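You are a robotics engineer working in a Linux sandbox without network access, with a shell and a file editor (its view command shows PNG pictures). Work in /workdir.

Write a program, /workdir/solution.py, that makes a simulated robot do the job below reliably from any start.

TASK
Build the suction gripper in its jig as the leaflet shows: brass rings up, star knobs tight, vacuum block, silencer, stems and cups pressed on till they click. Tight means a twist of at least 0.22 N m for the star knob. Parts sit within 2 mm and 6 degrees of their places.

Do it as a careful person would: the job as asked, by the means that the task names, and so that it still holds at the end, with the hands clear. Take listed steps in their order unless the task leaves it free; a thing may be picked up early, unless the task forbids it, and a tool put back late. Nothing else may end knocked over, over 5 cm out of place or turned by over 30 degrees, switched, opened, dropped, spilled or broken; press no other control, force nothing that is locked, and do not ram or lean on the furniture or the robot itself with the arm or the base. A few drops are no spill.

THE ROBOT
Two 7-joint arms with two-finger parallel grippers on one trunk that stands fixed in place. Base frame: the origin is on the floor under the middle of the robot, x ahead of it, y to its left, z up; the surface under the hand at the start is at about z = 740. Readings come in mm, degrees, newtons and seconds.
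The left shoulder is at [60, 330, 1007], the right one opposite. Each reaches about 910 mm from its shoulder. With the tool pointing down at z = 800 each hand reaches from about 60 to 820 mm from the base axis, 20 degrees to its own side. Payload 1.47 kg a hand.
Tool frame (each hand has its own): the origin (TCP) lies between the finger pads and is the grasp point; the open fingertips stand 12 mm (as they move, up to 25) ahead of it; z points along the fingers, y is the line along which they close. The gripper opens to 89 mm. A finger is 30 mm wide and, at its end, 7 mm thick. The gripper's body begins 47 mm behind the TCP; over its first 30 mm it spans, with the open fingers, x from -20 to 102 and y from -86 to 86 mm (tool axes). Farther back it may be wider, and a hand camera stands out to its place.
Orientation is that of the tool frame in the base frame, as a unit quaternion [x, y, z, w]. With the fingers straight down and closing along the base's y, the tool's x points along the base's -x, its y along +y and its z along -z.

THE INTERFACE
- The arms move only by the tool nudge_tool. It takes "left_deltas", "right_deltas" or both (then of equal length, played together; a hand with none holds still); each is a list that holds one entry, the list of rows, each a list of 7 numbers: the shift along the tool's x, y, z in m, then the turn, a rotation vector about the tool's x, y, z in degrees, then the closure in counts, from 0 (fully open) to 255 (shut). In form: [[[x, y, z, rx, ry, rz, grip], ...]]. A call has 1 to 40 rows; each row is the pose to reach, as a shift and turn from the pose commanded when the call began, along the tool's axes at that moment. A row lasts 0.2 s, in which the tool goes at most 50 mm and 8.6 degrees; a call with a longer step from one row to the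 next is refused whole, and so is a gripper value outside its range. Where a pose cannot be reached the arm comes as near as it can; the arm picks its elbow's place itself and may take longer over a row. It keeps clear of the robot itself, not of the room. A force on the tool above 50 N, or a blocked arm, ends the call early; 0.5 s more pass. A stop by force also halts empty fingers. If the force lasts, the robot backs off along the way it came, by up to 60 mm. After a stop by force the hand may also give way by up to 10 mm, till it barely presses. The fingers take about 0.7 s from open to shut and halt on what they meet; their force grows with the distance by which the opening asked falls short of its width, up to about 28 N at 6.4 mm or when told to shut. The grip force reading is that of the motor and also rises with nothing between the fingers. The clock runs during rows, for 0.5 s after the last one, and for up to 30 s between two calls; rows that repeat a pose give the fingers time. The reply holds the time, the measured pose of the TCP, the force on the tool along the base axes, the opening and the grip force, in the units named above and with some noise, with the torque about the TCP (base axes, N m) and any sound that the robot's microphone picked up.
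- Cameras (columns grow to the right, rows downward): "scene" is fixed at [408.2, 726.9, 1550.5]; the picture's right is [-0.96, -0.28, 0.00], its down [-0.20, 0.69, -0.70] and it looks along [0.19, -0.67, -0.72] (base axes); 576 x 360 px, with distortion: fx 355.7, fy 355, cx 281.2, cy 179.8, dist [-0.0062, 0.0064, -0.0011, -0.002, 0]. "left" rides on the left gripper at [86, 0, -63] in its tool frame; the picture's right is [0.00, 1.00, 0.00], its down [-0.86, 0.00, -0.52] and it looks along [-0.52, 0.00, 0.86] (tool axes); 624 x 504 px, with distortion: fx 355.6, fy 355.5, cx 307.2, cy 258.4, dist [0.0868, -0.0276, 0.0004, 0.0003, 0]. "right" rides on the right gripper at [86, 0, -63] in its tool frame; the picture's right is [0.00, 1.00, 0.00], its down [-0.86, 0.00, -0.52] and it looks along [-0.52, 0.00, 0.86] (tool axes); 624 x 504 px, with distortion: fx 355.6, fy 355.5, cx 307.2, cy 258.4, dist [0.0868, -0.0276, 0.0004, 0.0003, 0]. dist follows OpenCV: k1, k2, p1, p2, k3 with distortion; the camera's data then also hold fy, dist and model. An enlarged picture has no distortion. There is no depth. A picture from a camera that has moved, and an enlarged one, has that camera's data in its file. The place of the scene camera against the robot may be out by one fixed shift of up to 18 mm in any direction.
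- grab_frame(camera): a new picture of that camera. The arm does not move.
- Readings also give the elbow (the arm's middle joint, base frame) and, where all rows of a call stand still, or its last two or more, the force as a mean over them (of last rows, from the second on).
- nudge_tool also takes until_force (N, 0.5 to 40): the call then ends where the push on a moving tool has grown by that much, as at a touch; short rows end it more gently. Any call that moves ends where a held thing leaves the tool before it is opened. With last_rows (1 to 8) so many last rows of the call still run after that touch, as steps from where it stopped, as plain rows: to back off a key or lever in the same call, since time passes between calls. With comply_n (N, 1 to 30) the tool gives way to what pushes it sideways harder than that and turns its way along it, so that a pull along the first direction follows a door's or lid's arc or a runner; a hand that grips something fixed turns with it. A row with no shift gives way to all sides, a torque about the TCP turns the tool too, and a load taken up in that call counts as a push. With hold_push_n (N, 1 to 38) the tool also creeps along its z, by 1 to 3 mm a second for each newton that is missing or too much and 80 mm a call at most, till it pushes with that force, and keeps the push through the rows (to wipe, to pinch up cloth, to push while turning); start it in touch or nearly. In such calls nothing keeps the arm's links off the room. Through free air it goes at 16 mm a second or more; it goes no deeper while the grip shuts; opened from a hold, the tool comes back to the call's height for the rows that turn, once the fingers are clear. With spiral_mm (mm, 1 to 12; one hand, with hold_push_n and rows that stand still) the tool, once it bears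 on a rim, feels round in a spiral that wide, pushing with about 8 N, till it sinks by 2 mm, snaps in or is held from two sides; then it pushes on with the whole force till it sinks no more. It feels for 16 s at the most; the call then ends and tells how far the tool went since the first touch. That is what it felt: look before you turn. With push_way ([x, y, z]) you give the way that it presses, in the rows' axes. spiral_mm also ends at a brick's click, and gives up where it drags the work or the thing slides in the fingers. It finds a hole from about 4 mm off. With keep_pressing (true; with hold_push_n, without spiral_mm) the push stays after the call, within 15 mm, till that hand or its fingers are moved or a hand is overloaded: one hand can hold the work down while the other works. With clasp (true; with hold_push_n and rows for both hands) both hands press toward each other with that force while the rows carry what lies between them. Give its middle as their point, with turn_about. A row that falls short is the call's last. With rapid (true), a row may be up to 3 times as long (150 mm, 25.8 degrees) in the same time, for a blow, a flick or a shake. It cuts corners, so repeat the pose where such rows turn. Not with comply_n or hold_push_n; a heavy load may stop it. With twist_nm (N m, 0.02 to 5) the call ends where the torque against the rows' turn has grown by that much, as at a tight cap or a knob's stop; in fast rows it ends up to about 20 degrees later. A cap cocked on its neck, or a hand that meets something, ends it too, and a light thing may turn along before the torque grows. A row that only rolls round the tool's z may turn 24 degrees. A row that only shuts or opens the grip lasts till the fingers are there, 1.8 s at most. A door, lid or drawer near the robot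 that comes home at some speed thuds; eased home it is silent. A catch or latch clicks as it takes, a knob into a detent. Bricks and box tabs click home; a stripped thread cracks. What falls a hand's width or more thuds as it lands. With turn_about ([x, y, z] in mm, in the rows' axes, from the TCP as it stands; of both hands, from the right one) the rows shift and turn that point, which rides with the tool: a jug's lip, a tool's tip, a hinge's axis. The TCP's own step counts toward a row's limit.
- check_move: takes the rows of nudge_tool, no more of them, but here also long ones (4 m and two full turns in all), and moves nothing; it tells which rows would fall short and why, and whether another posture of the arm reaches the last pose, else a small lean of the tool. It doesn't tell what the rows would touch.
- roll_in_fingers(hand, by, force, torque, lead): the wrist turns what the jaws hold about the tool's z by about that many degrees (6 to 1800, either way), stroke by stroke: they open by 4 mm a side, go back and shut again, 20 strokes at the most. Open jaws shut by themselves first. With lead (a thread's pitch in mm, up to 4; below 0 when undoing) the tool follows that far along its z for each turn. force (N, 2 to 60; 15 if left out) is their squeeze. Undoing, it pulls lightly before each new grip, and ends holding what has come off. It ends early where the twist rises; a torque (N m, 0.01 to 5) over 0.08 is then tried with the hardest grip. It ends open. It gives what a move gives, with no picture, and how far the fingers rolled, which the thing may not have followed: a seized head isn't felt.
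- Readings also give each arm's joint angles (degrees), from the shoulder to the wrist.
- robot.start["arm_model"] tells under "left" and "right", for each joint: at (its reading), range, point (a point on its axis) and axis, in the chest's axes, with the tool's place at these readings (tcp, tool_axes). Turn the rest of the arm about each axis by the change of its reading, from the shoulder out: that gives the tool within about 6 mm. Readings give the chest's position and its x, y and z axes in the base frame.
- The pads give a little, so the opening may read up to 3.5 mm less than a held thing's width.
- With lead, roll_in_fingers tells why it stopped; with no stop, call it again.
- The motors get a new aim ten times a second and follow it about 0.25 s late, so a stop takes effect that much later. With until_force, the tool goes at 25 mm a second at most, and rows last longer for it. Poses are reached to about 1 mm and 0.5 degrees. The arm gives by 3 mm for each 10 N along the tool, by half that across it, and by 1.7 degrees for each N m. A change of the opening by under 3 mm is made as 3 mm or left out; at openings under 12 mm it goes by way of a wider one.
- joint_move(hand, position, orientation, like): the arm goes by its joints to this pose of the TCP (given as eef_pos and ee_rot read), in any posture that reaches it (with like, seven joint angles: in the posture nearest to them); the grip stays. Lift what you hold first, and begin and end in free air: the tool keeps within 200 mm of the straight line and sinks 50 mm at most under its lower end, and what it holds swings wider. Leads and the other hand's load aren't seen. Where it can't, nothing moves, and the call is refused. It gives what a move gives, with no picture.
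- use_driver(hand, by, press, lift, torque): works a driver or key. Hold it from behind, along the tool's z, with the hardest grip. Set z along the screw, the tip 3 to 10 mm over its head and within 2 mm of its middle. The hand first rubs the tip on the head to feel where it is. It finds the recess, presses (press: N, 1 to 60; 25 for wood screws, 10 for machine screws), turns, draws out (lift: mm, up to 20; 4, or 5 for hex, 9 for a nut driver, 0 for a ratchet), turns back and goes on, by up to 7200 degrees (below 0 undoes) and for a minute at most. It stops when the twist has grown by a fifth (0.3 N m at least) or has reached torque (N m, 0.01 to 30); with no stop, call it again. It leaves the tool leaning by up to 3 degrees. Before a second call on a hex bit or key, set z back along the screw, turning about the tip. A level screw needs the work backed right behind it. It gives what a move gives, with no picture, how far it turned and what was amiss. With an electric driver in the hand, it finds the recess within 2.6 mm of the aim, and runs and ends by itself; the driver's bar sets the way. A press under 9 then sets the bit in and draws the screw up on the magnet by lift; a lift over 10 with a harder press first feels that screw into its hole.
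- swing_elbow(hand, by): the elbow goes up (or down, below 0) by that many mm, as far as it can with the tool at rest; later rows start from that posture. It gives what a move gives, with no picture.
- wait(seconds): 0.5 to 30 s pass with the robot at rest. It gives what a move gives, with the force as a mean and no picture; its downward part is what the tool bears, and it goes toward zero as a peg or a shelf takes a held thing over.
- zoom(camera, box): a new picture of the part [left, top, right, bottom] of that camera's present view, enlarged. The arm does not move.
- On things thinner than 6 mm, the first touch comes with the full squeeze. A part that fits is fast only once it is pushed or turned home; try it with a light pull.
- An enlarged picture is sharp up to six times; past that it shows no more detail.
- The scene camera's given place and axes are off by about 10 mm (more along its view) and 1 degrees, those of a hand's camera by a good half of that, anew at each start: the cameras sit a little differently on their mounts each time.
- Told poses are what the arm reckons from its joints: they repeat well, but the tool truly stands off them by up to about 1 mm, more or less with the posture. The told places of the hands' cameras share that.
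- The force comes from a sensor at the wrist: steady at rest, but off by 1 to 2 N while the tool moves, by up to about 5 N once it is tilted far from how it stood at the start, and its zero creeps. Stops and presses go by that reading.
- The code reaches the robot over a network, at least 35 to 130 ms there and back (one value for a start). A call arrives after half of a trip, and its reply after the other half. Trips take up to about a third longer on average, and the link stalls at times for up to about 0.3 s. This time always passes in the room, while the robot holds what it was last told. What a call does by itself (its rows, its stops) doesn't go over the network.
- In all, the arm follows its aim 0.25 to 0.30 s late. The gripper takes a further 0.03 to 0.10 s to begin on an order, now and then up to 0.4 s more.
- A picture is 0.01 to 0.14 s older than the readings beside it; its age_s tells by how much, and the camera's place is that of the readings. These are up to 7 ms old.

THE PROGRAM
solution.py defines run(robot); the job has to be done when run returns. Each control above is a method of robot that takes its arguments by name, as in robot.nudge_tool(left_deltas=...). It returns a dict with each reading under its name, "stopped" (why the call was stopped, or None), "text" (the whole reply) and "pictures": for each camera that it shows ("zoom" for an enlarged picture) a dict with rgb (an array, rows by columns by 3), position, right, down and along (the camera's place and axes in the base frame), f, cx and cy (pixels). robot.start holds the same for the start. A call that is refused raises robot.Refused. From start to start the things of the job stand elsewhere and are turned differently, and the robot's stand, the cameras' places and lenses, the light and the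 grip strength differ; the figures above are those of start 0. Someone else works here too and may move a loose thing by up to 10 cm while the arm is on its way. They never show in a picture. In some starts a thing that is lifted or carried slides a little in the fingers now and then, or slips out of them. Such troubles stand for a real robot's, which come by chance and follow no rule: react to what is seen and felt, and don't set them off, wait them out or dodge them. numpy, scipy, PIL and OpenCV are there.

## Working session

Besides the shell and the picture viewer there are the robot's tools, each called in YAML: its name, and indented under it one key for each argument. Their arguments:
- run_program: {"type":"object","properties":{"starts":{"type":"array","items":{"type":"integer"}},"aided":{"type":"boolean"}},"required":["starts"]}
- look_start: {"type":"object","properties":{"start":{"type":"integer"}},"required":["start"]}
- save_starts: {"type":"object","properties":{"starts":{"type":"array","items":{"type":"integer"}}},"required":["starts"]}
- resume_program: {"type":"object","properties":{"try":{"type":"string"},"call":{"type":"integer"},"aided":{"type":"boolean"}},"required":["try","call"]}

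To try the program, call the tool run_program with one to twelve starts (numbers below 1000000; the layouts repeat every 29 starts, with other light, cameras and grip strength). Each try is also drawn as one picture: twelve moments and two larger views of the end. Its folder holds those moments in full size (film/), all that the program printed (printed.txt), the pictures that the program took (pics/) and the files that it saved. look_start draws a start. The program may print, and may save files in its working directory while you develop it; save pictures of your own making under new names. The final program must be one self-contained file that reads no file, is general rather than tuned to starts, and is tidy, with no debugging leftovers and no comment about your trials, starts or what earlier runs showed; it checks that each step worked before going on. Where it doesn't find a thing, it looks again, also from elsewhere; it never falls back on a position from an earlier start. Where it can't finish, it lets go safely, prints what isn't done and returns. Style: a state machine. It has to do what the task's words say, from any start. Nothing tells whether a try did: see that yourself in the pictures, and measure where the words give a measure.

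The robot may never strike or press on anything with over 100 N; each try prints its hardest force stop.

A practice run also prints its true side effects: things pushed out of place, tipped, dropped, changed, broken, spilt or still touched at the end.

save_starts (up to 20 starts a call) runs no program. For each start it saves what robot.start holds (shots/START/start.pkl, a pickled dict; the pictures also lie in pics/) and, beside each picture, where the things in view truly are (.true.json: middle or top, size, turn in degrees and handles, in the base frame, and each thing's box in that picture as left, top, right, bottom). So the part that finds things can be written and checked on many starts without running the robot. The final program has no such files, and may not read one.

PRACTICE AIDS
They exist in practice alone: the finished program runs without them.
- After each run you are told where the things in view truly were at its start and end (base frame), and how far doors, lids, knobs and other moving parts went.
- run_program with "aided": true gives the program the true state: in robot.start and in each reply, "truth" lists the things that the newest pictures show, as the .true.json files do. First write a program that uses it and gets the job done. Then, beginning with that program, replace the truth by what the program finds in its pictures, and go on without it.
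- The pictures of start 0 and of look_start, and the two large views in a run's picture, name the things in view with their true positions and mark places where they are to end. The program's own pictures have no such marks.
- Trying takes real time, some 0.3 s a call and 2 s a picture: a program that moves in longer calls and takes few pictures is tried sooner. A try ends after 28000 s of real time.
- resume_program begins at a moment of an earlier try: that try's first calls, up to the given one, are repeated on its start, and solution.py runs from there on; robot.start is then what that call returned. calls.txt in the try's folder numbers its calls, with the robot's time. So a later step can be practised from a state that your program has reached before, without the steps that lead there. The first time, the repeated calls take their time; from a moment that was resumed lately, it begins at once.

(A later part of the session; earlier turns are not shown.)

```bash
cd /workdir && cat src/a_geom.py src/b_models.py
```

```text
import heapq
import itertools
from dataclasses import dataclass, replace
from enum import Enum, auto
from functools import lru_cache

import cv2
import numpy as np
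from scipy.optimize import least_squares
from scipy.spatial.transform import Rotation

UP = np.array([0.0, 0.0, 1.0])
TABLE = 740.0
MAT, GREY, RED, ORANGE, YELLOW, BLUE, CREAM, DARK = (1 << i for i in range(8))


# ------------------------------------------------------------------ geometry

def unit(v):
    v = np.asarray(v, float)
    return v / np.maximum(np.linalg.norm(v, axis=-1, keepdims=True), 1e-9)


def dot(a, b):
    return (a * b).sum(-1)


def shift(x=0.0, y=0.0, z=0.0):
    pose = np.eye(4)
    pose[:3, 3] = x, y, z
    return pose


def turn(x=0.0, y=0.0, z=0.0):
    """Pose that turns by a rotation vector in degrees."""
    pose = np.eye(4)
    pose[:3, :3] = cv2.Rodrigues(np.radians(np.array([x, y, z], float)))[0]
    return pose


def small(v):
    """Pose from a shift (mm) and a rotation vector (degrees)."""
    return shift(*v[:3]) @ turn(*v[3:6])


def vector(pose):
    return np.r_[pose[:3, 3], Rotation.from_matrix(pose[:3, :3]).as_rotvec(degrees=True)]


def inv(pose):
    return np.linalg.inv(pose)


def apply(pose, points):
    return np.asarray(points, float) @ pose[:3, :3].T + pose[:3, 3]


def heading(direction):
    return float(np.degrees(np.arctan2(direction[1], direction[0])))


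def angle_between(a, b):
    return float(np.degrees(np.arccos(np.clip(unit(a) @ unit(b), -1, 1))))


def wrap(angle, period=360.0):
    return (angle + period / 2) % period - period / 2


def within(points, low, high):
    return ((points > low) & (points < high)).all(-1)


def spaced(a, b, step):
    """Evenly spread points between a and b, without the ends."""
    a, b = np.asarray(a, float), np.asarray(b, float)
    n = max(1, round(np.linalg.norm(b - a) / step))
    return a + np.multiply.outer((np.arange(n) + 0.5) / n, b - a)


def circle(x, y, z, r, step):
    t = np.linspace(0, 2 * np.pi, max(8, round(2 * np.pi * r / step)), endpoint=False)
    return np.c_[x + r * np.cos(t), y + r * np.sin(t), z + 0 * t], np.c_[-np.sin(t), np.cos(t), 0 * t]


def loop(corners):
    return [(corners[i - 1], corners[i]) for i in range(len(corners))]


def rectangle(x0, x1, y0, y1, z):
    return loop([(x0, y0, z), (x1, y0, z), (x1, y1, z), (x0, y1, z)])


def uprights(x0, x1, y0, y1, z0, z1):
    return [((x, y, z0), (x, y, z1)) for x in (x0, x1) for y in (y0, y1)]


def wireframe(x0, x1, y0, y1, z0, z1):
    return rectangle(x0, x1, y0, y1, z0) + rectangle(x0, x1, y0, y1, z1) + uprights(x0, x1, y0, y1, z0, z1)


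class Shape:
    """A rigid form: its solids, their coloured skin, and the edges that a camera can see on it.

    boxes are (x0, x1, y0, y1, z0, z1, colour); cones and cores are (x, y, z0, r0, z1, r1, colour)
    about z, and cones also show an outline; lines are (from, to); rings are (x, y, z, r) about z;
    bores are rings that lie sunk in the top and show from above.
    """

    def __init__(self, boxes=(), cones=(), cores=(), lines=(), rings=(), bores=(), step=2.0, grain=4.0, see_through=False):
        boxes = np.array(boxes, float).reshape(-1, 7)
        self.low = np.minimum(boxes[:, 0:6:2], boxes[:, 1:6:2])
        self.high = np.maximum(boxes[:, 0:6:2], boxes[:, 1:6:2])
        self.cones = np.array(cones, float).reshape(-1, 7)
        self.rounds = np.array([*cones, *cores], float).reshape(-1, 7)
        self.step, self.see_through = step, see_through
        self.bores = [circle(*ring, step / 2) for ring in bores]
        strokes = [(np.zeros((0, 3)), np.zeros((0, 3)))] + [circle(*ring, step) for ring in rings]
        strokes += [self.stroke(a, b) for a, b in lines]
        self.points, self.tangents = (np.vstack(part) for part in zip(*strokes))
        patches = []
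        for low, high, colour in zip(self.low, self.high, boxes[:, 6]):
            ticks = [np.r_[a, spaced(a, b, grain), b] for a, b in zip(low, high)]
            grid = np.stack(np.meshgrid(*ticks), -1).reshape(-1, 3)
            faces = ((grid == low) | (grid == high)).sum(1)
            patches += [(grid[faces == 1], colour), (grid[faces > 1], 0)]
        for x, y, z0, r0, z1, r1, colour in self.rounds:
            patches += [(circle(x, y, z, r, grain)[0], colour) for z, r in spaced((z0, r0), (z1, r1), grain)]
            for z, rim in ((z0, r0), (z1, r1)):
                patches += [(circle(x, y, z, r, grain)[0], colour) for r in spaced(0, rim, grain)]
                patches.append((circle(x, y, z, rim, grain)[0], 0))
        skin = np.vstack([points for points, _ in patches])
        colours = np.concatenate([np.full(len(points), int(colour)) for points, colour in patches])
        outside = self.distance(skin) > -0.3
        self.skin, self.colours = skin[outside], colours[outside]
        self.bounds = self.skin.min(0), self.skin.max(0)
        self.centre = sum(self.bounds) / 2
        self.radius = np.linalg.norm(self.skin - self.centre, axis=1).max()

    def stroke(self, a, b):
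        points = spaced(a, b, self.step)
        return points, np.tile(unit(np.subtract(b, a)), (len(points), 1))

    def edges(self, eye):
        """The edge points that can be seen from the eye, and their directions."""
        strokes = [(self.points, self.tangents)]
        for x, y, z0, r0, z1, r1, _ in self.cones:
            rel = eye - [x, y, z0]
            c = (r0 + (r1 - r0) / (z1 - z0) * rel[2]) / max(np.hypot(rel[0], rel[1]), 1e-6)
            if abs(c) < 1:
                for t in np.arctan2(rel[1], rel[0]) + np.array([-1, 1]) * np.arccos(c):
                    strokes.append(self.stroke((x + r0 * np.cos(t), y + r0 * np.sin(t), z0),
                                               (x + r1 * np.cos(t), y + r1 * np.sin(t), z1)))
        points, tangents = (np.vstack(part) for part in zip(*strokes))
        seen = ~self.hides(points, eye) | self.see_through
        strokes = [(points[seen], tangents[seen])] + self.bores * bool(eye[2] > np.hypot(eye[0], eye[1]))
        return tuple(np.vstack(part) for part in zip(*strokes))

    def hides(self, points, eye, grow=-0.2):
        """Which of the points this shape hides from the eye."""
        points = points[:, None]
        ray = eye - points
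        ray = np.where(np.abs(ray) < 1e-6, 1e-6, ray)
        t0, t1 = (self.low - grow - points) / ray, (self.high + grow - points) / ray
        hidden = (np.maximum(np.minimum(t0, t1).max(2), 0) < np.minimum(np.maximum(t0, t1).min(2), 1)).any(1)
        x, y, z0, r0, z1, r1, _ = self.rounds.T
        (px, py, pz), (dx, dy, dz) = np.moveaxis(points, 2, 0), np.moveaxis(ray, 2, 0)
        t0, t1 = (z0 - grow - pz) / dz, (z1 + grow - pz) / dz
        low, high = np.maximum(np.minimum(t0, t1), 0), np.minimum(np.maximum(t0, t1), 1)
        nearest = np.clip(((x - px) * dx + (y - py) * dy) / (dx * dx + dy * dy), low, high)
        for t in (low, nearest, high):
            radius = r0 + (r1 - r0) * (pz + t * dz - z0) / (z1 - z0) + grow
            hidden |= ((low < high) & (np.hypot(px + t * dx - x, py + t * dy - y) < radius)).any(1)
        return hidden

    def distance(self, points):
        """How far each point is from the shape; below zero inside it."""
        best = np.full(len(points), 1e4)
        for low, high in zip(self.low, self.high):
            best = np.minimum(best, beyond(*(np.abs(points - (low + high) / 2) - (high - low) / 2).T))
        for x, y, z0, r0, z1, r1, _ in self.rounds:
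            radial = np.hypot(points[:, 0] - x, points[:, 1] - y) - np.interp(points[:, 2], (z0, z1), (r0, r1))
            best = np.minimum(best, beyond(radial, np.abs(points[:, 2] - (z0 + z1) / 2) - (z1 - z0) / 2))
        return best


def beyond(*gaps):
    """Signed distance from the gaps along perpendicular axes."""
    return np.sqrt(sum(np.maximum(gap, 0) ** 2 for gap in gaps)) + np.minimum(np.maximum.reduce(gaps), 0)


# ------------------------------------------------------------------ the things, in mm

SIDES = (-1, 1)
METAL = GREY | DARK


def lathe(profile, colour, ribs=(), bores=()):
    """A turned part from its (z, radius) profile."""
    cones = [(0, 0, z0, r0, z1, r1, colour) for (z0, r0), (z1, r1) in zip(profile, profile[1:]) if z1 > z0]
    return Shape(cones=cones, rings=[(0, 0, z, r) for z, r in [*profile, *ribs]], bores=bores, step=1.0, grain=3.0)


def jig_shape():
    boxes = [(-61, 61, -129, 129, 0, 10, METAL), (-20, 20, -25, 25, 10, 14, BLUE)]
    lines = rectangle(-60.8, 60.8, -129, 129, 10) + rectangle(-19.7, 19.7, -25, 25, 26)
    lines += wireframe(-26.9, 26.9, -33.9, 33.9, 10, 26)
    for s in SIDES:
        y = 85 * s
        boxes += [(19.7 * s, 26.9 * s, -33.9, 33.9, 10, 26, BLUE), (-20, 20, 25 * s, 33.9 * s, 10, 26, BLUE),
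                  (-9.9, 9.9, y - 9.9, y + 9.9, 10, 30, BLUE)]
        lines += wireframe(-9.9, 9.9, y - 9.9, y + 9.9, 10, 30)
        for x0, x1 in ((37.1, 46.9), (-37.1, -46.9)):
            boxes.append((x0, x1, y - 18.8, y + 18.8, 10, 49.8, BLUE))
            lines += rectangle(x0, x1, y - 18.8, y + 18.8, 10) + uprights(x0, x1, y - 18.8, y + 18.8, 10, 56)
            lines += [((x, y - 13.3, 49.8), (x, y + 13.3, 49.8)) for x in (x0, x1)]
            for k in SIDES:
                boxes.append((x0, x1, y + 13.3 * k, y + 18.8 * k, 49.8, 56, BLUE))
                lines += [((x0, y + k * side, z), (x1, y + k * side, z)) for side, z in ((18.8, 56), (13.3, 49.8))]
    return Shape(boxes, lines=lines, step=3.0)


def rack_shape():
    boxes = [(-16.5, 16.5, -88, 88, 0, 14, CREAM), (-9, 9, -103, 103, 0, 3, 0)]
    rings = [(0, y, 14, 6.5) for y in (-36, 0, 36, 72)] + [(0, -68, 14, 5)]
    return Shape(boxes, lines=rectangle(-16.5, 16.5, -88, 88, 14), rings=rings, step=3.0)


def bin_shape():
    lines = [((-114, -70, 0), (-114, 70, 0)), ((-120, -61, 80), (-120, 61, 80))]
    for s in SIDES:
        lines += [((-114, 70 * s, 0), (-118, 75 * s, 125)), ((-118, 75 * s, 125), (-60, 75 * s, 125))]
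    return Shape([(-120, 117, -75, 75, 0, 125, YELLOW)], lines=lines, step=5.0, grain=10.0, see_through=True)


def leaflet_shape():
    """The leaflet on its stand; the origin is the middle of its lower edge."""
    def face(y, s):
        return 0.5 * s, y, 0.866 * s

    heights = (0, 6, 14, 24, 40, 60, 85, 115, 150, 190, 230, 265)
    boxes = [(0.577 * z0 - 1, 193, -211, 211, z0, z1, 0) for z0, z1 in zip(heights, heights[1:])]
    lines = [(face(y, 3), face(y, 188)) for y in (-210, -201, 0, 201, 210)]
    lines += [(face(y, 99), face(y, 188)) for y in (-100, 100)]
    lines += [(face(-201, s), face(201, s)) for s in (2, 11, 98, 187)]
    return Shape(boxes, lines=lines, step=8.0, grain=12.0, see_through=True)


def beam_shape():
    bar, foot = (-114.8, 114.8, -12.6, 12.6, 15.7, 35.8), (-24.4, 24.4, -17.9, 17.9, 0, 15.7)
    pegs = [(x * s, r, z) for s in SIDES for x, r, z in ((85, 3.85, 58), (15, 2.9, 42))]
    return Shape([(*bar, METAL), (*foot, ORANGE)], cones=[(x, 0, 35.8, r, z - 1, r, METAL) for x, r, z in pegs],
                 lines=wireframe(*bar) + wireframe(*foot), rings=[(x, 0, z, r - 0.85) for x, r, z in pegs])


def arm_shape():
    bar = (-85, 85, -12.5, 12.5, 0.3, 11.7)
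    rings = [(70 * s, 0, 12, r) for s in SIDES for r in (7.3, 11)] + [(0, 0, 12, 5.3)]
    shape = Shape([(*bar, METAL)], lines=wireframe(*bar), rings=rings, step=1.5)
    ringed = (shape.skin[:, 2] > 11.6) & (np.hypot(np.abs(shape.skin[:, 0]) - 70, shape.skin[:, 1]) < 13)
    shape.colours[ringed] = 0
    brass = np.vstack([circle(70 * s, 0, 12, 9.2, 1.0)[0] for s in SIDES])
    shape.skin, shape.colours = np.vstack([shape.skin, brass]), np.r_[shape.colours, np.full(len(brass), YELLOW | CREAM)]
    return shape


def knob_shape():
    t = np.radians(np.arange(0, 360, 5))
    r = 17.8 + 1.3 * np.cos(6 * t)
    lines = [line for z, inset in ((8.4, 0), (21.3, 0), (22, 0.7))
             for line in loop(np.c_[(r - inset) * np.cos(t), (r - inset) * np.sin(t), z + 0 * t])]
    lobes = [(13.6 * np.cos(a), 13.6 * np.sin(a), 8.4, 5.3, 21.4, 5.3, ORANGE) for a in t[::12]]
    return Shape(cones=[(0, 0, 0, 8.9, 8.4, 8.9, ORANGE)], cores=[(0, 0, 8.4, 16.3, 21.4, 16.3, ORANGE), *lobes],
                 lines=lines, rings=[(0, 0, 21.5, 4.35), (0, 0, 0, 4.7), (0, 0, 0, 8.9)])


def block_shape():
    body = (-24, 24, -12.95, 12.95, 0.15, 23.85)
    rings = [(0, 0, 23.9, 5), (-15, 0, 0, 4), (15, 0, 0, 4)]
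    return Shape([(*body, BLUE), (-30, 30, -4, 4, 10, 18, YELLOW)], lines=wireframe(*body), rings=rings, step=1.2)


@lru_cache(None)
def gripper_shape(opening):
    """Fingers, body, camera and wrist in the tool frame, at a whole number of mm of opening."""
    half, tip = opening / 2, fingertip(opening)
    knuckle = np.interp(opening, (0, 19, 44, 89), (54, 61, 72, 86))
    boxes = [(-24, 24, -51, 51, -100, -42, 0), (-36, 36, -51, 51, -150, -100, 0), (-57, -24, -30, 30, -120, -78, 0),
             (20, 100, -20, 20, -130, -80, 0), (70, 96, -14, 14, -104, -65, 0), (70, 108, -14, 14, -104, -80, 0)]
    for s in SIDES:
        boxes += [(-15, 15, half * s, (half + 7) * s, tip - 13, tip, 0),
                  (-15, 15, half * s, (half + 12) * s, tip - 38, tip - 13, 0),
                  (-17, 17, half * s, (half + 26) * s, tip - 56, tip - 36, 0),
                  (-19, 19, min(half, 25) * s, knuckle * s, -95, tip - 52, 0)]
    return Shape(boxes, cores=[(0, 0, -295, 46, -150, 44, 0)], grain=12.0)


def fingertip(opening):
    """How far the fingertips stand ahead of the TCP."""
    return float(np.interp(opening, (0, 19, 44, 68, 89), (24.5, 25, 23.5, 19, 12)))


@dataclass
class Pinch:
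    """A way to take a part: the pads close on `centre` along `axis` (None: any diameter), `width` apart.

    The fingers go down to `depth` below the centre; the face that they press on reaches `face` above it.
    """
    centre: tuple
    axis: tuple
    width: float
    depth: float
    face: float = 0.0
    cost: float = 0.0


@dataclass(eq=False)
class Kind:
    """A kind of thing, which looks the same every `period` degrees about its z (0: it is round).

    Its middle lies within `key_reach` of something of the colour `key`. `rests` are the ways it can lie,
    the handiest first. It enters its seat by `entry`, and stands `proud` of it until it is fastened;
    for that the fingertips come down to the height `top`, `work_opening` apart.
    """
    name: str
    shape: Shape
    period: float = 360.0
    key: int = 0
    key_reach: float = 0.0
    rests: tuple = ()
    pinches: tuple = ()
    entry: float = 0.0
    proud: float = 0.0
    top: float = 0.0
    work_opening: float = 0.0
    grip_opening: float = 0.0

    @property
    def keyed(self):
        """Whether its turn matters in its seat."""
        return self.period == 180


X, Y, Z = np.eye(3)
UPRIGHT = np.eye(4)


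def lying(height, angle, spin=0.0):
    return shift(z=height) @ turn(y=angle) @ turn(z=spin)


JIG = Kind('jig', jig_shape(), 180, BLUE)
RACK = Kind('rack', rack_shape())
BIN = Kind('bin', bin_shape())
LEAFLET = Kind('leaflet', leaflet_shape())
BEAM = Kind('main beam', beam_shape(), 180, ORANGE, 20, (UPRIGHT,),
            tuple(Pinch((x, 0, 26), Y, 25, 9, 10, abs(x) / 25) for x in (0, -25, 25, -50, 50)), entry=12, top=90)
ARM = Kind('cross arm', arm_shape(), 180, METAL, 6, (UPRIGHT,),
           tuple(Pinch((x, 0, 6), Y, 25, 4, 6, abs(x) / 30) for x in (0, -18, 18, -40, 40, -66, 66)), entry=22, top=50)
KNOB = Kind('star knob', knob_shape(), 60, ORANGE, 6, (UPRIGHT, lying(19, 90), lying(5.2, 36), lying(22, 180)),
            (Pinch((0, 0, 15), None, 38, 7, 6), Pinch((0, 0, 11), Z, 22, 7, 6, 1.0)),
            entry=10.3, proud=7.3, top=9.5, work_opening=52)
BLOCK = Kind('vacuum block', block_shape(), 180, BLUE, 6, (UPRIGHT, lying(13, 90, 90), lying(24, 180)),
             (*(Pinch((x, 0, 12), Y, 26, 8, 10, abs(x) / 20) for x in (0, -12, 12)), Pinch((0, 0, 14), X, 60, 10, 0, 1.5)),
             entry=6, proud=1, top=24, work_opening=14)
SILENCER = Kind('silencer', lathe([(0, 2.5), (1.5, 4), (10, 4), (10, 8), (36.4, 8), (38, 6.4)], GREY),
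                0, GREY, 0, (lying(8, 90), lying(38, 180)),
                (Pinch((0, 0, 27), None, 16, 6.5, 2), Pinch((0, 0, 33), None, 16, 6.5, 2, 0.3),
                 Pinch((0, 0, 17), None, 16, 6.5, 2, 0.3), Pinch((0, 0, 19), Z, 38, 6.5, 0, 1.0)), entry=10, proud=1.5, top=38)
STEM = Kind('cup stem', lathe([(0, 4.8), (1.2, 6), (11.5, 6), (11.5, 9), (17.5, 9), (17.5, 6.8), (36.5, 6.8), (36.5, 8),
                               (40.5, 8), (40.5, 3.5), (47.9, 3.5), (49, 2.4)], 0,
                              ribs=[(z, 6.8) for z in (20.5, 22.5, 26.5, 28.5, 32.5, 34.5)]),
            0, 0, 0, (lying(9.6, 92.4),),
            (Pinch((0, 0, 15), None, 18, 7.5), Pinch((0, 0, 38.5), None, 16, 6.5, 0, 2.0),
             Pinch((0, 0, 24.5), Z, 49, 7, 0, 1.0)), entry=11.5, proud=1.5, top=49)
CUP = Kind('suction cup', lathe([(0, 9), (9, 9), (12, 12.5), (15, 9.7), (22, 14.9)], RED,
                                ribs=[(22, 13.9)], bores=[(0, 0, 15.8, 3.6)]),
           0, RED, 4, (UPRIGHT, lying(8.8, 75), lying(22, 180)), (Pinch((0, 0, 20), None, 30, 10),),
           entry=8.5, proud=1.5, top=22, work_opening=10, grip_opening=19)
```

```bash
cd /workdir && cat src/d_arm.py src/e_bench.py tmp/hook.py
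```

```text
# ------------------------------------------------------------------ arms

SHOULDER = {'left': np.array([60.0, 330.0, 1007.0]), 'right': np.array([60.0, -330.0, 1007.0])}
SPIN = {'left': -1, 'right': 1}
LINKS = np.array([(0, 0, 0), (0, 0, 0), (0, 0, 0), (52.5, 0, 293), (-77.5, 0, 342.5), (0, 0, 0), (-76, 0, 97)])
FLANGE = shift(z=149.8) @ turn(z=180)
JOINT_LOW = np.array([-175, -116, -175, -3, -175, -95, -175])
JOINT_HIGH = np.array([175, 118, 175, 181, 175, 178, 175])
FULL_OPENING = 88.9
STEP_DOWN, STEP_LOAD, SMALL_STEPS, BRACE_FROM = 1.8, 2.0, 16, 12.0


def solve_arm(side, poses, swivel=0.0):
    """Joint angles for tool poses, with the elbow swung outward by `swivel`, and the room left to the limits."""
    poses = np.asarray(poses).reshape(-1, 4, 4)
    shoulder, spin, z = SHOULDER[side], SPIN[side], poses[:, :3, 2]
    upper, lower = np.linalg.norm(LINKS[3]), np.linalg.norm(LINKS[4])
    base = poses[:, :3, 3] - (LINKS[6, 2] + FLANGE[2, 3]) * z
    wrist = base - 38 * unit(base - shoulder)
    for _ in range(14):
        reach, line, before = np.linalg.norm(wrist - shoulder, axis=1), unit(wrist - shoulder), wrist
        span = np.clip(reach, 60, upper + lower - 0.01)
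        above = unit(UP - line * line[:, 2:])
        bend = above * np.cos(np.radians(swivel)) - spin * np.cross(above, line) * np.sin(np.radians(swivel))
        along = (upper ** 2 - lower ** 2 + span ** 2) / (2 * span)
        elbow = shoulder + line * along[:, None] + bend * np.sqrt(np.maximum(upper ** 2 - along ** 2, 0))[:, None]
        axis4, way = np.cross(bend, line), unit(wrist - elbow)
        axis5 = (way * LINKS[4, 2] - np.cross(axis4, way) * LINKS[4, 0]) / lower
        axis6 = unit(np.cross(axis5, z))
        offset = np.cross(axis6, z)
        wrist = base - LINKS[6, 0] * offset
    way = unit(elbow - shoulder)
    axis3 = (way * LINKS[3, 2] - np.cross(axis4, way) * LINKS[3, 0]) / upper
    lean = np.where(dot(axis3, line * [1, 1, 0]) > 0, 1, -1)
    azimuth = np.arctan2(lean * axis3[:, 1], lean * axis3[:, 0])
    axis2 = np.c_[-np.sin(azimuth), np.cos(azimuth), 0 * azimuth]

    def angle(a, b, axis):
        return np.degrees(np.arctan2(dot(np.cross(a, b), axis), dot(a, b)))

    joints = np.c_[spin * np.degrees(azimuth), angle(UP, axis3, axis2), spin * angle(axis2, axis4, axis3),
                   (angle(axis3, axis5, axis4) + 90) % 360 - 90, spin * angle(axis4, axis6, axis5),
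                   angle(axis5, z, axis6), spin * angle(offset, -poses[:, :3, 0], z)]
    room = np.minimum(joints - JOINT_LOW, JOINT_HIGH - joints).min(1)
    room = np.minimum.reduce([room, (648 - reach) / 1.5, (reach - 205) / 2, joints[:, 5] - 5])
    return joints, np.where(np.linalg.norm(wrist - before, axis=1) < 0.5, room, -1)


def arm_frames(side, joints):
    """The tool's pose, the elbow and the wrist at these joint angles."""
    pose, origins = shift(*SHOULDER[side]), []
    for i, (link, angle) in enumerate(zip(LINKS, joints)):
        pose = pose @ shift(*link) @ (turn(y=angle) if i % 2 else turn(z=SPIN[side] * angle))
        origins.append(pose[:3, 3])
    return pose @ FLANGE, origins[3], origins[5]


def pointing(position, way, camera_side):
    """The tool pose with the fingers along `way` and the camera toward `camera_side`."""
    z = unit(way)
    y = unit(np.cross(z, camera_side))
    pose = shift(*position)
    pose[:3, :3] = np.array([np.cross(y, z), y, z]).T
    return pose


def raised(pose, height):
    return shift(z=height) @ pose


class Setback(Exception):
    """A step did not go as planned."""


class Dropped(Setback):
    """The held part is no longer between the fingers."""


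@dataclass
class Held:
    """A part between the fingers, at `offset` in the tool frame."""
    kind: Kind
    offset: np.ndarray
    least_opening: float


class Hand:
    """One arm: its readings, the pose that it was last told to reach, and its camera."""

    def __init__(self, robot, side):
        self.robot, self.side = robot, side
        self.camera = Camera()
        self.bias = np.zeros(3)
        self.closure = 0.0
        self.held = None
        self.parked = False
        self.clicked = False
        self.read(robot.start)
        self.first_view = self.view_of(robot.start['pictures'][side])

    def read(self, reply, expected=None):
        """Take in a reply; `expected` is where the call should have brought the tool."""
        side = self.side
        self.pose = shift(*(np.array(reply[side + '_eef_pos']) + self.bias))
        self.pose[:3, :3] = Rotation.from_quat(reply[side + '_ee_rot']).as_matrix()
        self.joints = np.array(reply[side + '_joint angles'])
        self.force = np.array(reply[side + '_force'])
        self.opening = reply[side + '_opening']
        self.stopped = reply['stopped'] or ''
        self.text = reply['text']
        self.clicked |= any(line.startswith('heard') and ('snap' in line or 'click' in line) for line in self.text.splitlines())
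        miss = None if expected is None or self.stopped else vector(inv(expected) @ self.pose)
        if miss is None or np.linalg.norm(miss) > 2.5:
            self.aim = self.pose.copy()
        else:
            self.aim = expected @ small(0.25 * miss)

    def check_hold(self):
        if self.held and (self.opening < self.held.least_opening or 'left the tool' in self.stopped):
            raise Dropped('a part slipped out of the fingers')

    def follow(self, poses, **options):
        """Run the tool through poses that lie one row apart; says whether it got to the end."""
        for start in range(0, len(poses), 40):
            chunk, back = poses[start:start + 40], inv(self.aim)
            rows = [[*(vector(back @ pose) * [1e-3, 1e-3, 1e-3, 1, 1, 1]).tolist(), self.closure] for pose in chunk]
            self.read(self.robot.nudge_tool(**{self.side + '_deltas': [rows]}, **options), chunk[-1])
            self.check_hold()
            if self.stopped:
                return False
        return True

    def glide(self, goal, speed=150.0, **options):
        """Move in a straight line, at so many mm a second."""
        way = vector(inv(self.aim) @ goal)
        count = int(max(1, np.ceil(np.linalg.norm(way[:3]) / (0.2 * speed)), np.ceil(np.linalg.norm(way[3:]) / 8)))
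        return self.follow([self.aim @ small(way * min(i / count, 1)) for i in range(1, count + 2)], **options)

    def step(self, x=0.0, y=0.0, z=0.0, **options):
        """Shift the tool's aim along the base's axes."""
        return self.glide(shift(x, y, z) @ self.aim, **options)

    def bear_down(self, unloaded, force, travel, brace=np.zeros(2)):
        """Push down in small steps till something clicks or the force or the travel is reached, then unload.

        Under load the arm swings away from its shoulder and leans, so each step draws it back and rights it;
        past BRACE_FROM the tool also pushes sideways, by `brace` for each further newton. An arm that has given
        way by much more than SMALL_STEPS counts as blocked, so the steps that are then missing are made as one.
        """
        def after(step):
            return shift(*step[:3]) @ about(apply(self.aim, fingertip(self.opening) * Z), turn(*step[3:])) @ self.aim

        self.clicked, start, steps = False, self.pose, []
        back = 0.5 * unit((SHOULDER[self.side] - start[:3, 3])[:2])
        while len(steps) <= SMALL_STEPS:
            load, gone = self.force - unloaded, (self.pose - start)[:3, 3]
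            if self.clicked or load[2] >= force or -gone[2] > travel or np.hypot(*gone[:2]) > 4:
                break
            excess = load[:2] + brace * max(load[2] + STEP_LOAD - BRACE_FROM, 0)
            more = [[*np.clip(0.2 * excess, -1.5, 1.5) + back * (load[2] > 1), -STEP_DOWN, *0.5 * vector(start @ inv(self.pose))[3:]]]
            if len(steps) == SMALL_STEPS:
                more = [np.mean(steps[-6:], axis=0)] * min(int(np.ceil((force - load[2]) / STEP_LOAD)), 7)
            steps += more
            if not self.follow([after(k * np.sum(more, axis=0)) for k in (0.6, 1, 1)]):
                break
        loaded = steps[::-1][:max(0, round((self.force - unloaded)[2] / STEP_LOAD))]
        self.follow([after(-way) for way in np.cumsum(loaded, axis=0)])

    def jump(self, goal, joints):
        """Move by the joints, into the given posture."""
        try:
            reply = self.robot.joint_move(hand=self.side, position=(goal[:3, 3] - self.bias).tolist(), like=joints.tolist(),
                                          orientation=Rotation.from_matrix(goal[:3, :3]).as_quat().tolist())
        except self.robot.Refused:
            return False
        self.read(reply, goal)
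        self.check_hold()
        return not self.stopped

    def aim_fingers(self, opening):
        """Set the opening that the next rows ask for."""
        self.closure = float(np.clip(255 * (1 - opening / FULL_OPENING), 0, 255))

    def move_fingers(self, opening):
        self.aim_fingers(opening)
        self.follow([self.aim] * 2)

    def view_of(self, picture):
        view = View(picture, self.camera, self.opening)
        change = view.tool[:3, 3] - self.pose[:3, 3]
        if np.linalg.norm(change) < 4:
            self.bias += change
            self.pose, self.aim = shift(*change) @ self.pose, shift(*change) @ self.aim
        if view.wide:
            self.camera.learn_colour(view.rgb)
        return view

    def look(self):
        return self.view_of(self.robot.grab_frame(camera=self.side)['pictures'][self.side])

    def zoom(self, view, point, size):
        """An enlarged picture, `size` mm high, of a point that the view shows."""
        local = apply(inv(view.pose), point)
        frame = np.array(view.rgb.shape[1::-1])
        half = np.clip(size / 2 * view.focal[0] / local[2], frame[1] / 12, frame[1] / 2 - 1) * frame / frame[1]
        middle = np.clip(view.pixels(local), half, frame - half)
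        box = [int(edge) for edge in (*(middle - half), *(middle + half))]
        return self.view_of(self.robot.zoom(camera=self.side, box=box)['pictures']['zoom'])

    def study(self, point, size):
        """A whole picture and an enlarged one of the point."""
        wide = self.look()
        return [wide, self.zoom(wide, point, size)]


# ------------------------------------------------------------------ the bench

FAINT, LIKELY, CERTAIN = 0.2, 0.45, 0.6
PARTS = {BEAM: 1, KNOB: 2, BLOCK: 1, CUP: 4, ARM: 2, STEM: 4, SILENCER: 1}


@dataclass(eq=False)
class Seat:
    """A place in the finished gripper, in the jig's frame, and the part that has been put there."""
    kind: Kind
    pose: np.ndarray
    parent: object = None
    part: Thing = None
    fastened: bool = False
    done: bool = False
    doubted: bool = False
    tries: int = 0


def leaflet_steps():
    """The seats in the leaflet's order; the far rings come first, as the hand reaches past the near ones."""
    beam = Seat(BEAM, shift(z=14) @ turn(z=90))
    arms = {s: Seat(ARM, shift(0, 85 * s, 50), beam) for s in SIDES}
    knobs = [Seat(KNOB, shift(0, 85 * s, 62), beam) for s in SIDES]
    block = Seat(BLOCK, shift(z=50) @ turn(z=90), beam)
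    stems = [Seat(STEM, shift(x, 85 * s, 50.5), arms[s]) for x in (70, -70) for s in SIDES]
    cups = [Seat(CUP, raised(stem.pose, 40.5), stem) for stem in stems]
    return [beam, *arms.values(), *knobs, block, Seat(SILENCER, shift(z=64), block), *stems, *cups]


class Bench:
    """What is known about the things on the bench."""

    def __init__(self):
        self.jig = None
        self.seats = leaflet_steps()
        self.fixtures, self.loose = [], []
        self.mat = None

    @property
    def built(self):
        return [seat.part for seat in self.seats if seat.part]

    @property
    def future(self):
        """The parts as they will stand in the seats that are still empty."""
        return [Thing(seat.kind, self.place_of(seat)) for seat in self.seats if not seat.part]

    def things(self, *without):
        return [t for t in (*self.built[::-1], self.jig, *self.loose, *self.fixtures) if t and t not in without]

    def place_of(self, seat):
        """Where the seat is, given how the part under it has come to stand."""
        pose = self.jig.pose @ seat.pose
        if seat.parent and seat.parent.part:
            move = seat.parent.part.pose @ inv(self.jig.pose @ seat.parent.pose)
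            pose[:2, 3] = apply(move, pose[:3, 3])[:2]
        return pose

    def brace_for(self, seat):
        """The sideways push, for each newton down, that keeps a push beyond the arms' rests from tipping the work."""
        x, height = seat.pose[0, 3], seat.pose[2, 3] + seat.kind.top - 50
        return self.jig.pose[:2, 0] * (np.clip(x, -47, 47) - x) / height

    def missing(self, kind):
        return PARTS[kind] - sum(t.kind is kind for t in self.built + self.loose)

    def holds(self, points):
        """Which points lie over the part of the bench where things can be."""
        return within(points[:, :2], self.mat[0] - (20, 140), self.mat[1] + (170, 140))

    def map_out(self, views):
        """Find the mat, and the things that stand around the jig."""
        cells = []
        for view in views:
            level = view.level(400, 4.0)
            green = cv2.erode((level.colours & MAT > 0).astype(np.uint8), np.ones((7, 7))) > 0
            cells.append(np.rint(spots(view, level, green, TABLE)[:, :2] / 10))
        self.mat = 10 * np.percentile(np.unique(np.vstack(cells), axis=0), (1.5, 98.5), axis=0) + [[-18], [18]]
        self.fixtures = []
        for kind, middle, extent, turns, grain in ((RACK, (50, -270), (60, 60), 6, 2.0), (BIN, (320, -450), (70, 70), 8, 3.0),
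                                                   (LEAFLET, (220, 0), (130, 260), 18, 4.0)):
            yaws = heading(self.jig.pose[:, 0]) + np.arange(-turns, turns + 1, 2)
            thing = sweep_region(kind, views, apply(self.jig.pose, (*middle, 0)), extent, yaws, grain)
            thing.pose = fit([thing], views, (5, 5, 0.01, 0.01, 0.01, 2), 1.5 * grain, self.things()) @ thing.pose
            self.fixtures.append(thing)

    def confirm(self, views, point, reach):
        """Fit the loose parts near the point anew where the pictures show them well; forget those that are gone."""
        for part in [p for p in self.loose if np.linalg.norm(p.centre - point) < reach + p.shape.radius]:
            others = self.things(part)
            if max(visible_edges(view, part, others)[2] for view in views) > 0.6:
                seen = locate(part, views, others)
                if seen.quality > LIKELY:
                    part.pose, part.quality = seen.pose, seen.quality
                else:
                    self.loose.remove(part)

    def verify(self, view, kinds, hiders=()):
        """Whether the built parts of these kinds still show in their seats; one that does not is reopened, once."""
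        for seat in self.seats:
            if seat.done and seat.kind in kinds and not seat.doubted:
                quality, share = judge(seat.part, view, [*hiders, *self.things(seat.part)])
                if share > 0.5 and quality < 0.25:
                    seat.done, seat.doubted = False, True
                    return False
        return True

    def on_plate(self, points):
        return within(apply(inv(self.jig.pose), points)[:, :2], (-61, -129), (61, 129))

    def is_new(self, thing):
        return self.missing(thing.kind) > 0 and not any(overlap(thing, t) for t in self.things())

    def find(self, views):
        """Search the pictures for the parts that lie on the bench in their usual way."""
        for kind in PARTS:
            tries = self.missing(kind) + (8 if kind is STEM else 4)
            found = search(kind, kind.rests[0], views, self.things(), self.holds, TABLE, tries)
            for thing in sorted(found, key=lambda t: -t.quality):
                if thing.quality > LIKELY and self.is_new(thing):
                    self.loose.append(thing)

    def suspects(self, kind, views, tries):
        """Where the pictures may show a part, however it lies on the bench or on the jig's plate; the likeliest first."""
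        found = [thing for rest in kind.rests for allowed, support in ((self.holds, TABLE), (self.on_plate, TABLE + 10))
                 for thing in search(kind, rest, views, self.things(), allowed, support, tries)]
        return sorted((t for t in found if t.quality > FAINT and self.is_new(t)), key=lambda t: -t.quality)


# ---- development hooks (not part of the final program)
import pickle as _pk, time as _tm, sys as _sys, resource as _rs, traceback as _tb
np.set_printoptions(suppress=True,precision=1,linewidth=220)
_LOG=open('log.txt','w'); _N=[0]; _T0=_tm.time(); _NOW=[0]; _TRUTH=[[]]; _B=[None]; _PEAK=[0]; _CALLS=[0]
def log(*a): print(*a,file=_LOG,flush=True)
def _dump(B): return dict(mat=B.mat,things=[(t.kind.name,t.pose,t.quality) for t in B.things() if t not in B.built],seats=[(None if s.part is None else s.part.pose,s.fastened,s.done) for s in B.seats])
_vo=Hand.view_of
def _view_of(self,p):
    v=_vo(self,p); v.number=_N[0]
    ok,enc=cv2.imencode('.png',p['rgb'],[cv2.IMWRITE_PNG_COMPRESSION,2])
    _pk.dump(dict(pic={k:x for k,x in p.items() if k!='rgb'},enc=enc,side=self.side,opening=self.opening,pose=self.pose,bias=self.bias.copy(),corr=self.camera.correction,mat=self.camera.mat,joints=self.joints,
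        held=None if not self.held else (self.held.kind.name,self.held.offset),bench=None if _B[0] is None else _dump(_B[0].bench),truth=_TRUTH[0]),open(f'v{_N[0]:03d}.pkl','wb'))
    log('      view',_N[0],self.side,'zoom' if 'dist' not in p else ''); _N[0]+=1
    return v
Hand.view_of=_view_of
_rd=Hand.read
def _read(self,r,expected=None):
    _rd(self,r,expected); _NOW[0]=r['time_s']; _PEAK[0]=max(_PEAK[0],self.force[2])
    fr=_sys._getframe(1); names=[]
    while fr and len(names)<5:
        names.append(fr.f_code.co_name); fr=fr.f_back
    extra=[l for l in r['text'].split('\n') if not l.startswith(('time_s','left','right','chest','truth','stops so far'))]
    extra=' '.join(extra).replace("; the commanded pose now lies on the row's line, as far along as the tool got",'').replace('the force on the tool changed by as much as was asked','TOUCH')
    e='' if expected is None else f'err {(self.pose-expected)[:3,3]}'
    log('   ',r['time_s'],f'#{_CALLS[0]}',self.side[0],[n for n in names if n not in('follow','glide','step','jump')][0],self.pose[:3,3],e,'F',self.force,'op',self.opening,'J',self.joints.round().astype(int),extra)
Hand.read=_read
def _near(kind,p):
    T=[t for t in _TRUTH[0] if t['name']==kind.name]
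    if not T: return ''
    t=min(T,key=lambda t:np.linalg.norm(np.array(t['centre'])-p))
    return f"truth d {np.array(t['centre'])-p} tilt {t['tilt']}"
def _desc(c):
    t,l=c.take,c.leave
    return f"{c.part.kind.name} {c.hand.side[0]} at {c.part.centre.round()} q {c.part.quality:.2f} tilt {angle_between(t.pose[:3,2],-UP):.0f} w {t.span:.0f}/{t.opening:.0f} sw {t.swivel} cost {t.cost:.1f} least {t.least} -> {'seat' if c.seat else 'SPOT'} {l.target[:3,3].round()} tilt {angle_between(l.pose[:3,2],-UP):.0f} op {l.opening:.0f} sw {l.swivel} cost {l.cost:.1f}"
def _wrap_state(name):
    f=getattr(Builder,name)
    def g(self):
        _B[0]=self; c0=_tm.process_time()
        log(f'STATE {name} t={_NOW[0]} call {_CALLS[0]} real={_tm.time()-_T0:.0f} cpu={c0:.0f} rss={_rs.getrusage(0).ru_maxrss//1024}',_desc(self.carry) if name=='pick' else repr(self.trouble) if name=='recover' else '')
        _pk.dump(dict(bench=_dump(self.bench),cams={h.side:(h.camera.correction,h.camera.mat,h.bias,h.parked) for h in self.hands}),open(f's{_CALLS[0]:04d}_{name}.pkl','wb')) if name in('choose','search') else None
        try: r=f(self)
        except (Setback,self.robot.Refused) as e: log('SETBACK',repr(e)); raise
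        except Exception: log('CRASH',_tb.format_exc()); raise
        if name in('survey','search'): log('  FOUND',{k.name:self.bench.missing(k) for k in PARTS if self.bench.missing(k)},' '.join(f'{t.kind.name[-4:]}:{t.quality:.2f}' for t in self.bench.things()))
        if _CALLS[0]>CAP: log('CAPPED'); return State.FINISH
        if STOP and STOP(self,name,r): _pk.dump(_dump(self.bench),open('bench.pkl','wb')); return State.FINISH
        return r
    setattr(Builder,name,g)
for _s in State: _wrap_state(_s.name.lower())
_rh=Builder.regard_held
def _regard(self,hand,views):
    o=hand.held.offset; k=hand.held.kind
    try: _rh(self,hand,views)
    finally:
        n=hand.held.offset; t=Thing(k,views[0].tool@n)
        log('  HELD',k.name,'shift',apply(n,k.shape.centre)-apply(o,k.shape.centre),'turn',vector(n@inv(o))[3:],'q %.2f'%judge(t,views[1])[0],_near(k,t.centre))
Builder.regard_held=_regard
_rg=Builder.register
def _register(self,views,hiders=()):
    d=_rg(self,views,hiders); J=self.bench.jig.pose
    log('  DRIFT',vector(inv(J)@d@J).round(2).tolist(),'q %.2f'%judge(self.bench.jig,views[0],self.bench.things(self.bench.jig)+list(hiders))[0],'beam',vector(inv(J@self.bench.seats[0].pose)@self.bench.seats[0].part.pose) if self.bench.seats[0].part else '')
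    return d
Builder.register=_register
_mf=misfit
def misfit(pose,place,kind):
    r=_mf(pose,place,kind); log('  MISFIT',kind.name,np.array(r)); return r
_se=seated
def seated(*a):
    r=_se(*a); log('  SEATED q %.2f'%r.quality,_near(r.kind,r.centre)); return r
_cf=Bench.confirm
def _confirm(self,views,point,reach):
    b=[(t,t.centre) for t in self.loose]; _cf(self,views,point,reach)
    log('  CONFIRM',' | '.join(f"{t.kind.name} {'GONE' if t not in self.loose else ''} q {t.quality:.2f} moved {np.linalg.norm(t.centre-c):.1f} {_near(t.kind,t.centre)}" for t,c in b if t not in self.loose or np.linalg.norm(t.centre-c)>0))
Bench.confirm=_confirm
class _Robot:
    def __init__(s,r): s._r=r
    def __getattr__(s,n):
        a=getattr(s._r,n)
        if n in('start','Refused'): return a
        def f(**k):
            _CALLS[0]+=1
            try: r=a(**k)
            except s._r.Refused as e: log('    REFUSED',n,str(e)[:300]); raise
            t=r.get('truth')
            if t: _TRUTH[0]=t if isinstance(t,list) else t['things']
            return r
        return f
_si=Builder.sinks_in
def _sinks(hand,goal,depth):
    k=hand.held.kind.name; r=_si(hand,goal,depth); log('  SINK',k,r,'h %.1f'%(hand.pose-goal)[2,3] if r else '',(hand.pose-goal)[:2,3]); return r
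Builder.sinks_in=staticmethod(_sinks)
_bd=Hand.bear_down
def _bear(self,u,force,*a):
    n=_CALLS[0]; _PEAK[0]=0; _bd(self,u,force,*a); log('  BEAR limit',force,'peak %.0f'%(_PEAK[0]-u[2]),'calls',_CALLS[0]-n,'clicked',self.clicked)
Hand.bear_down=_bear
CAP=1000
STOP=None
def run(robot):
    Builder(_Robot(robot)).run()
```

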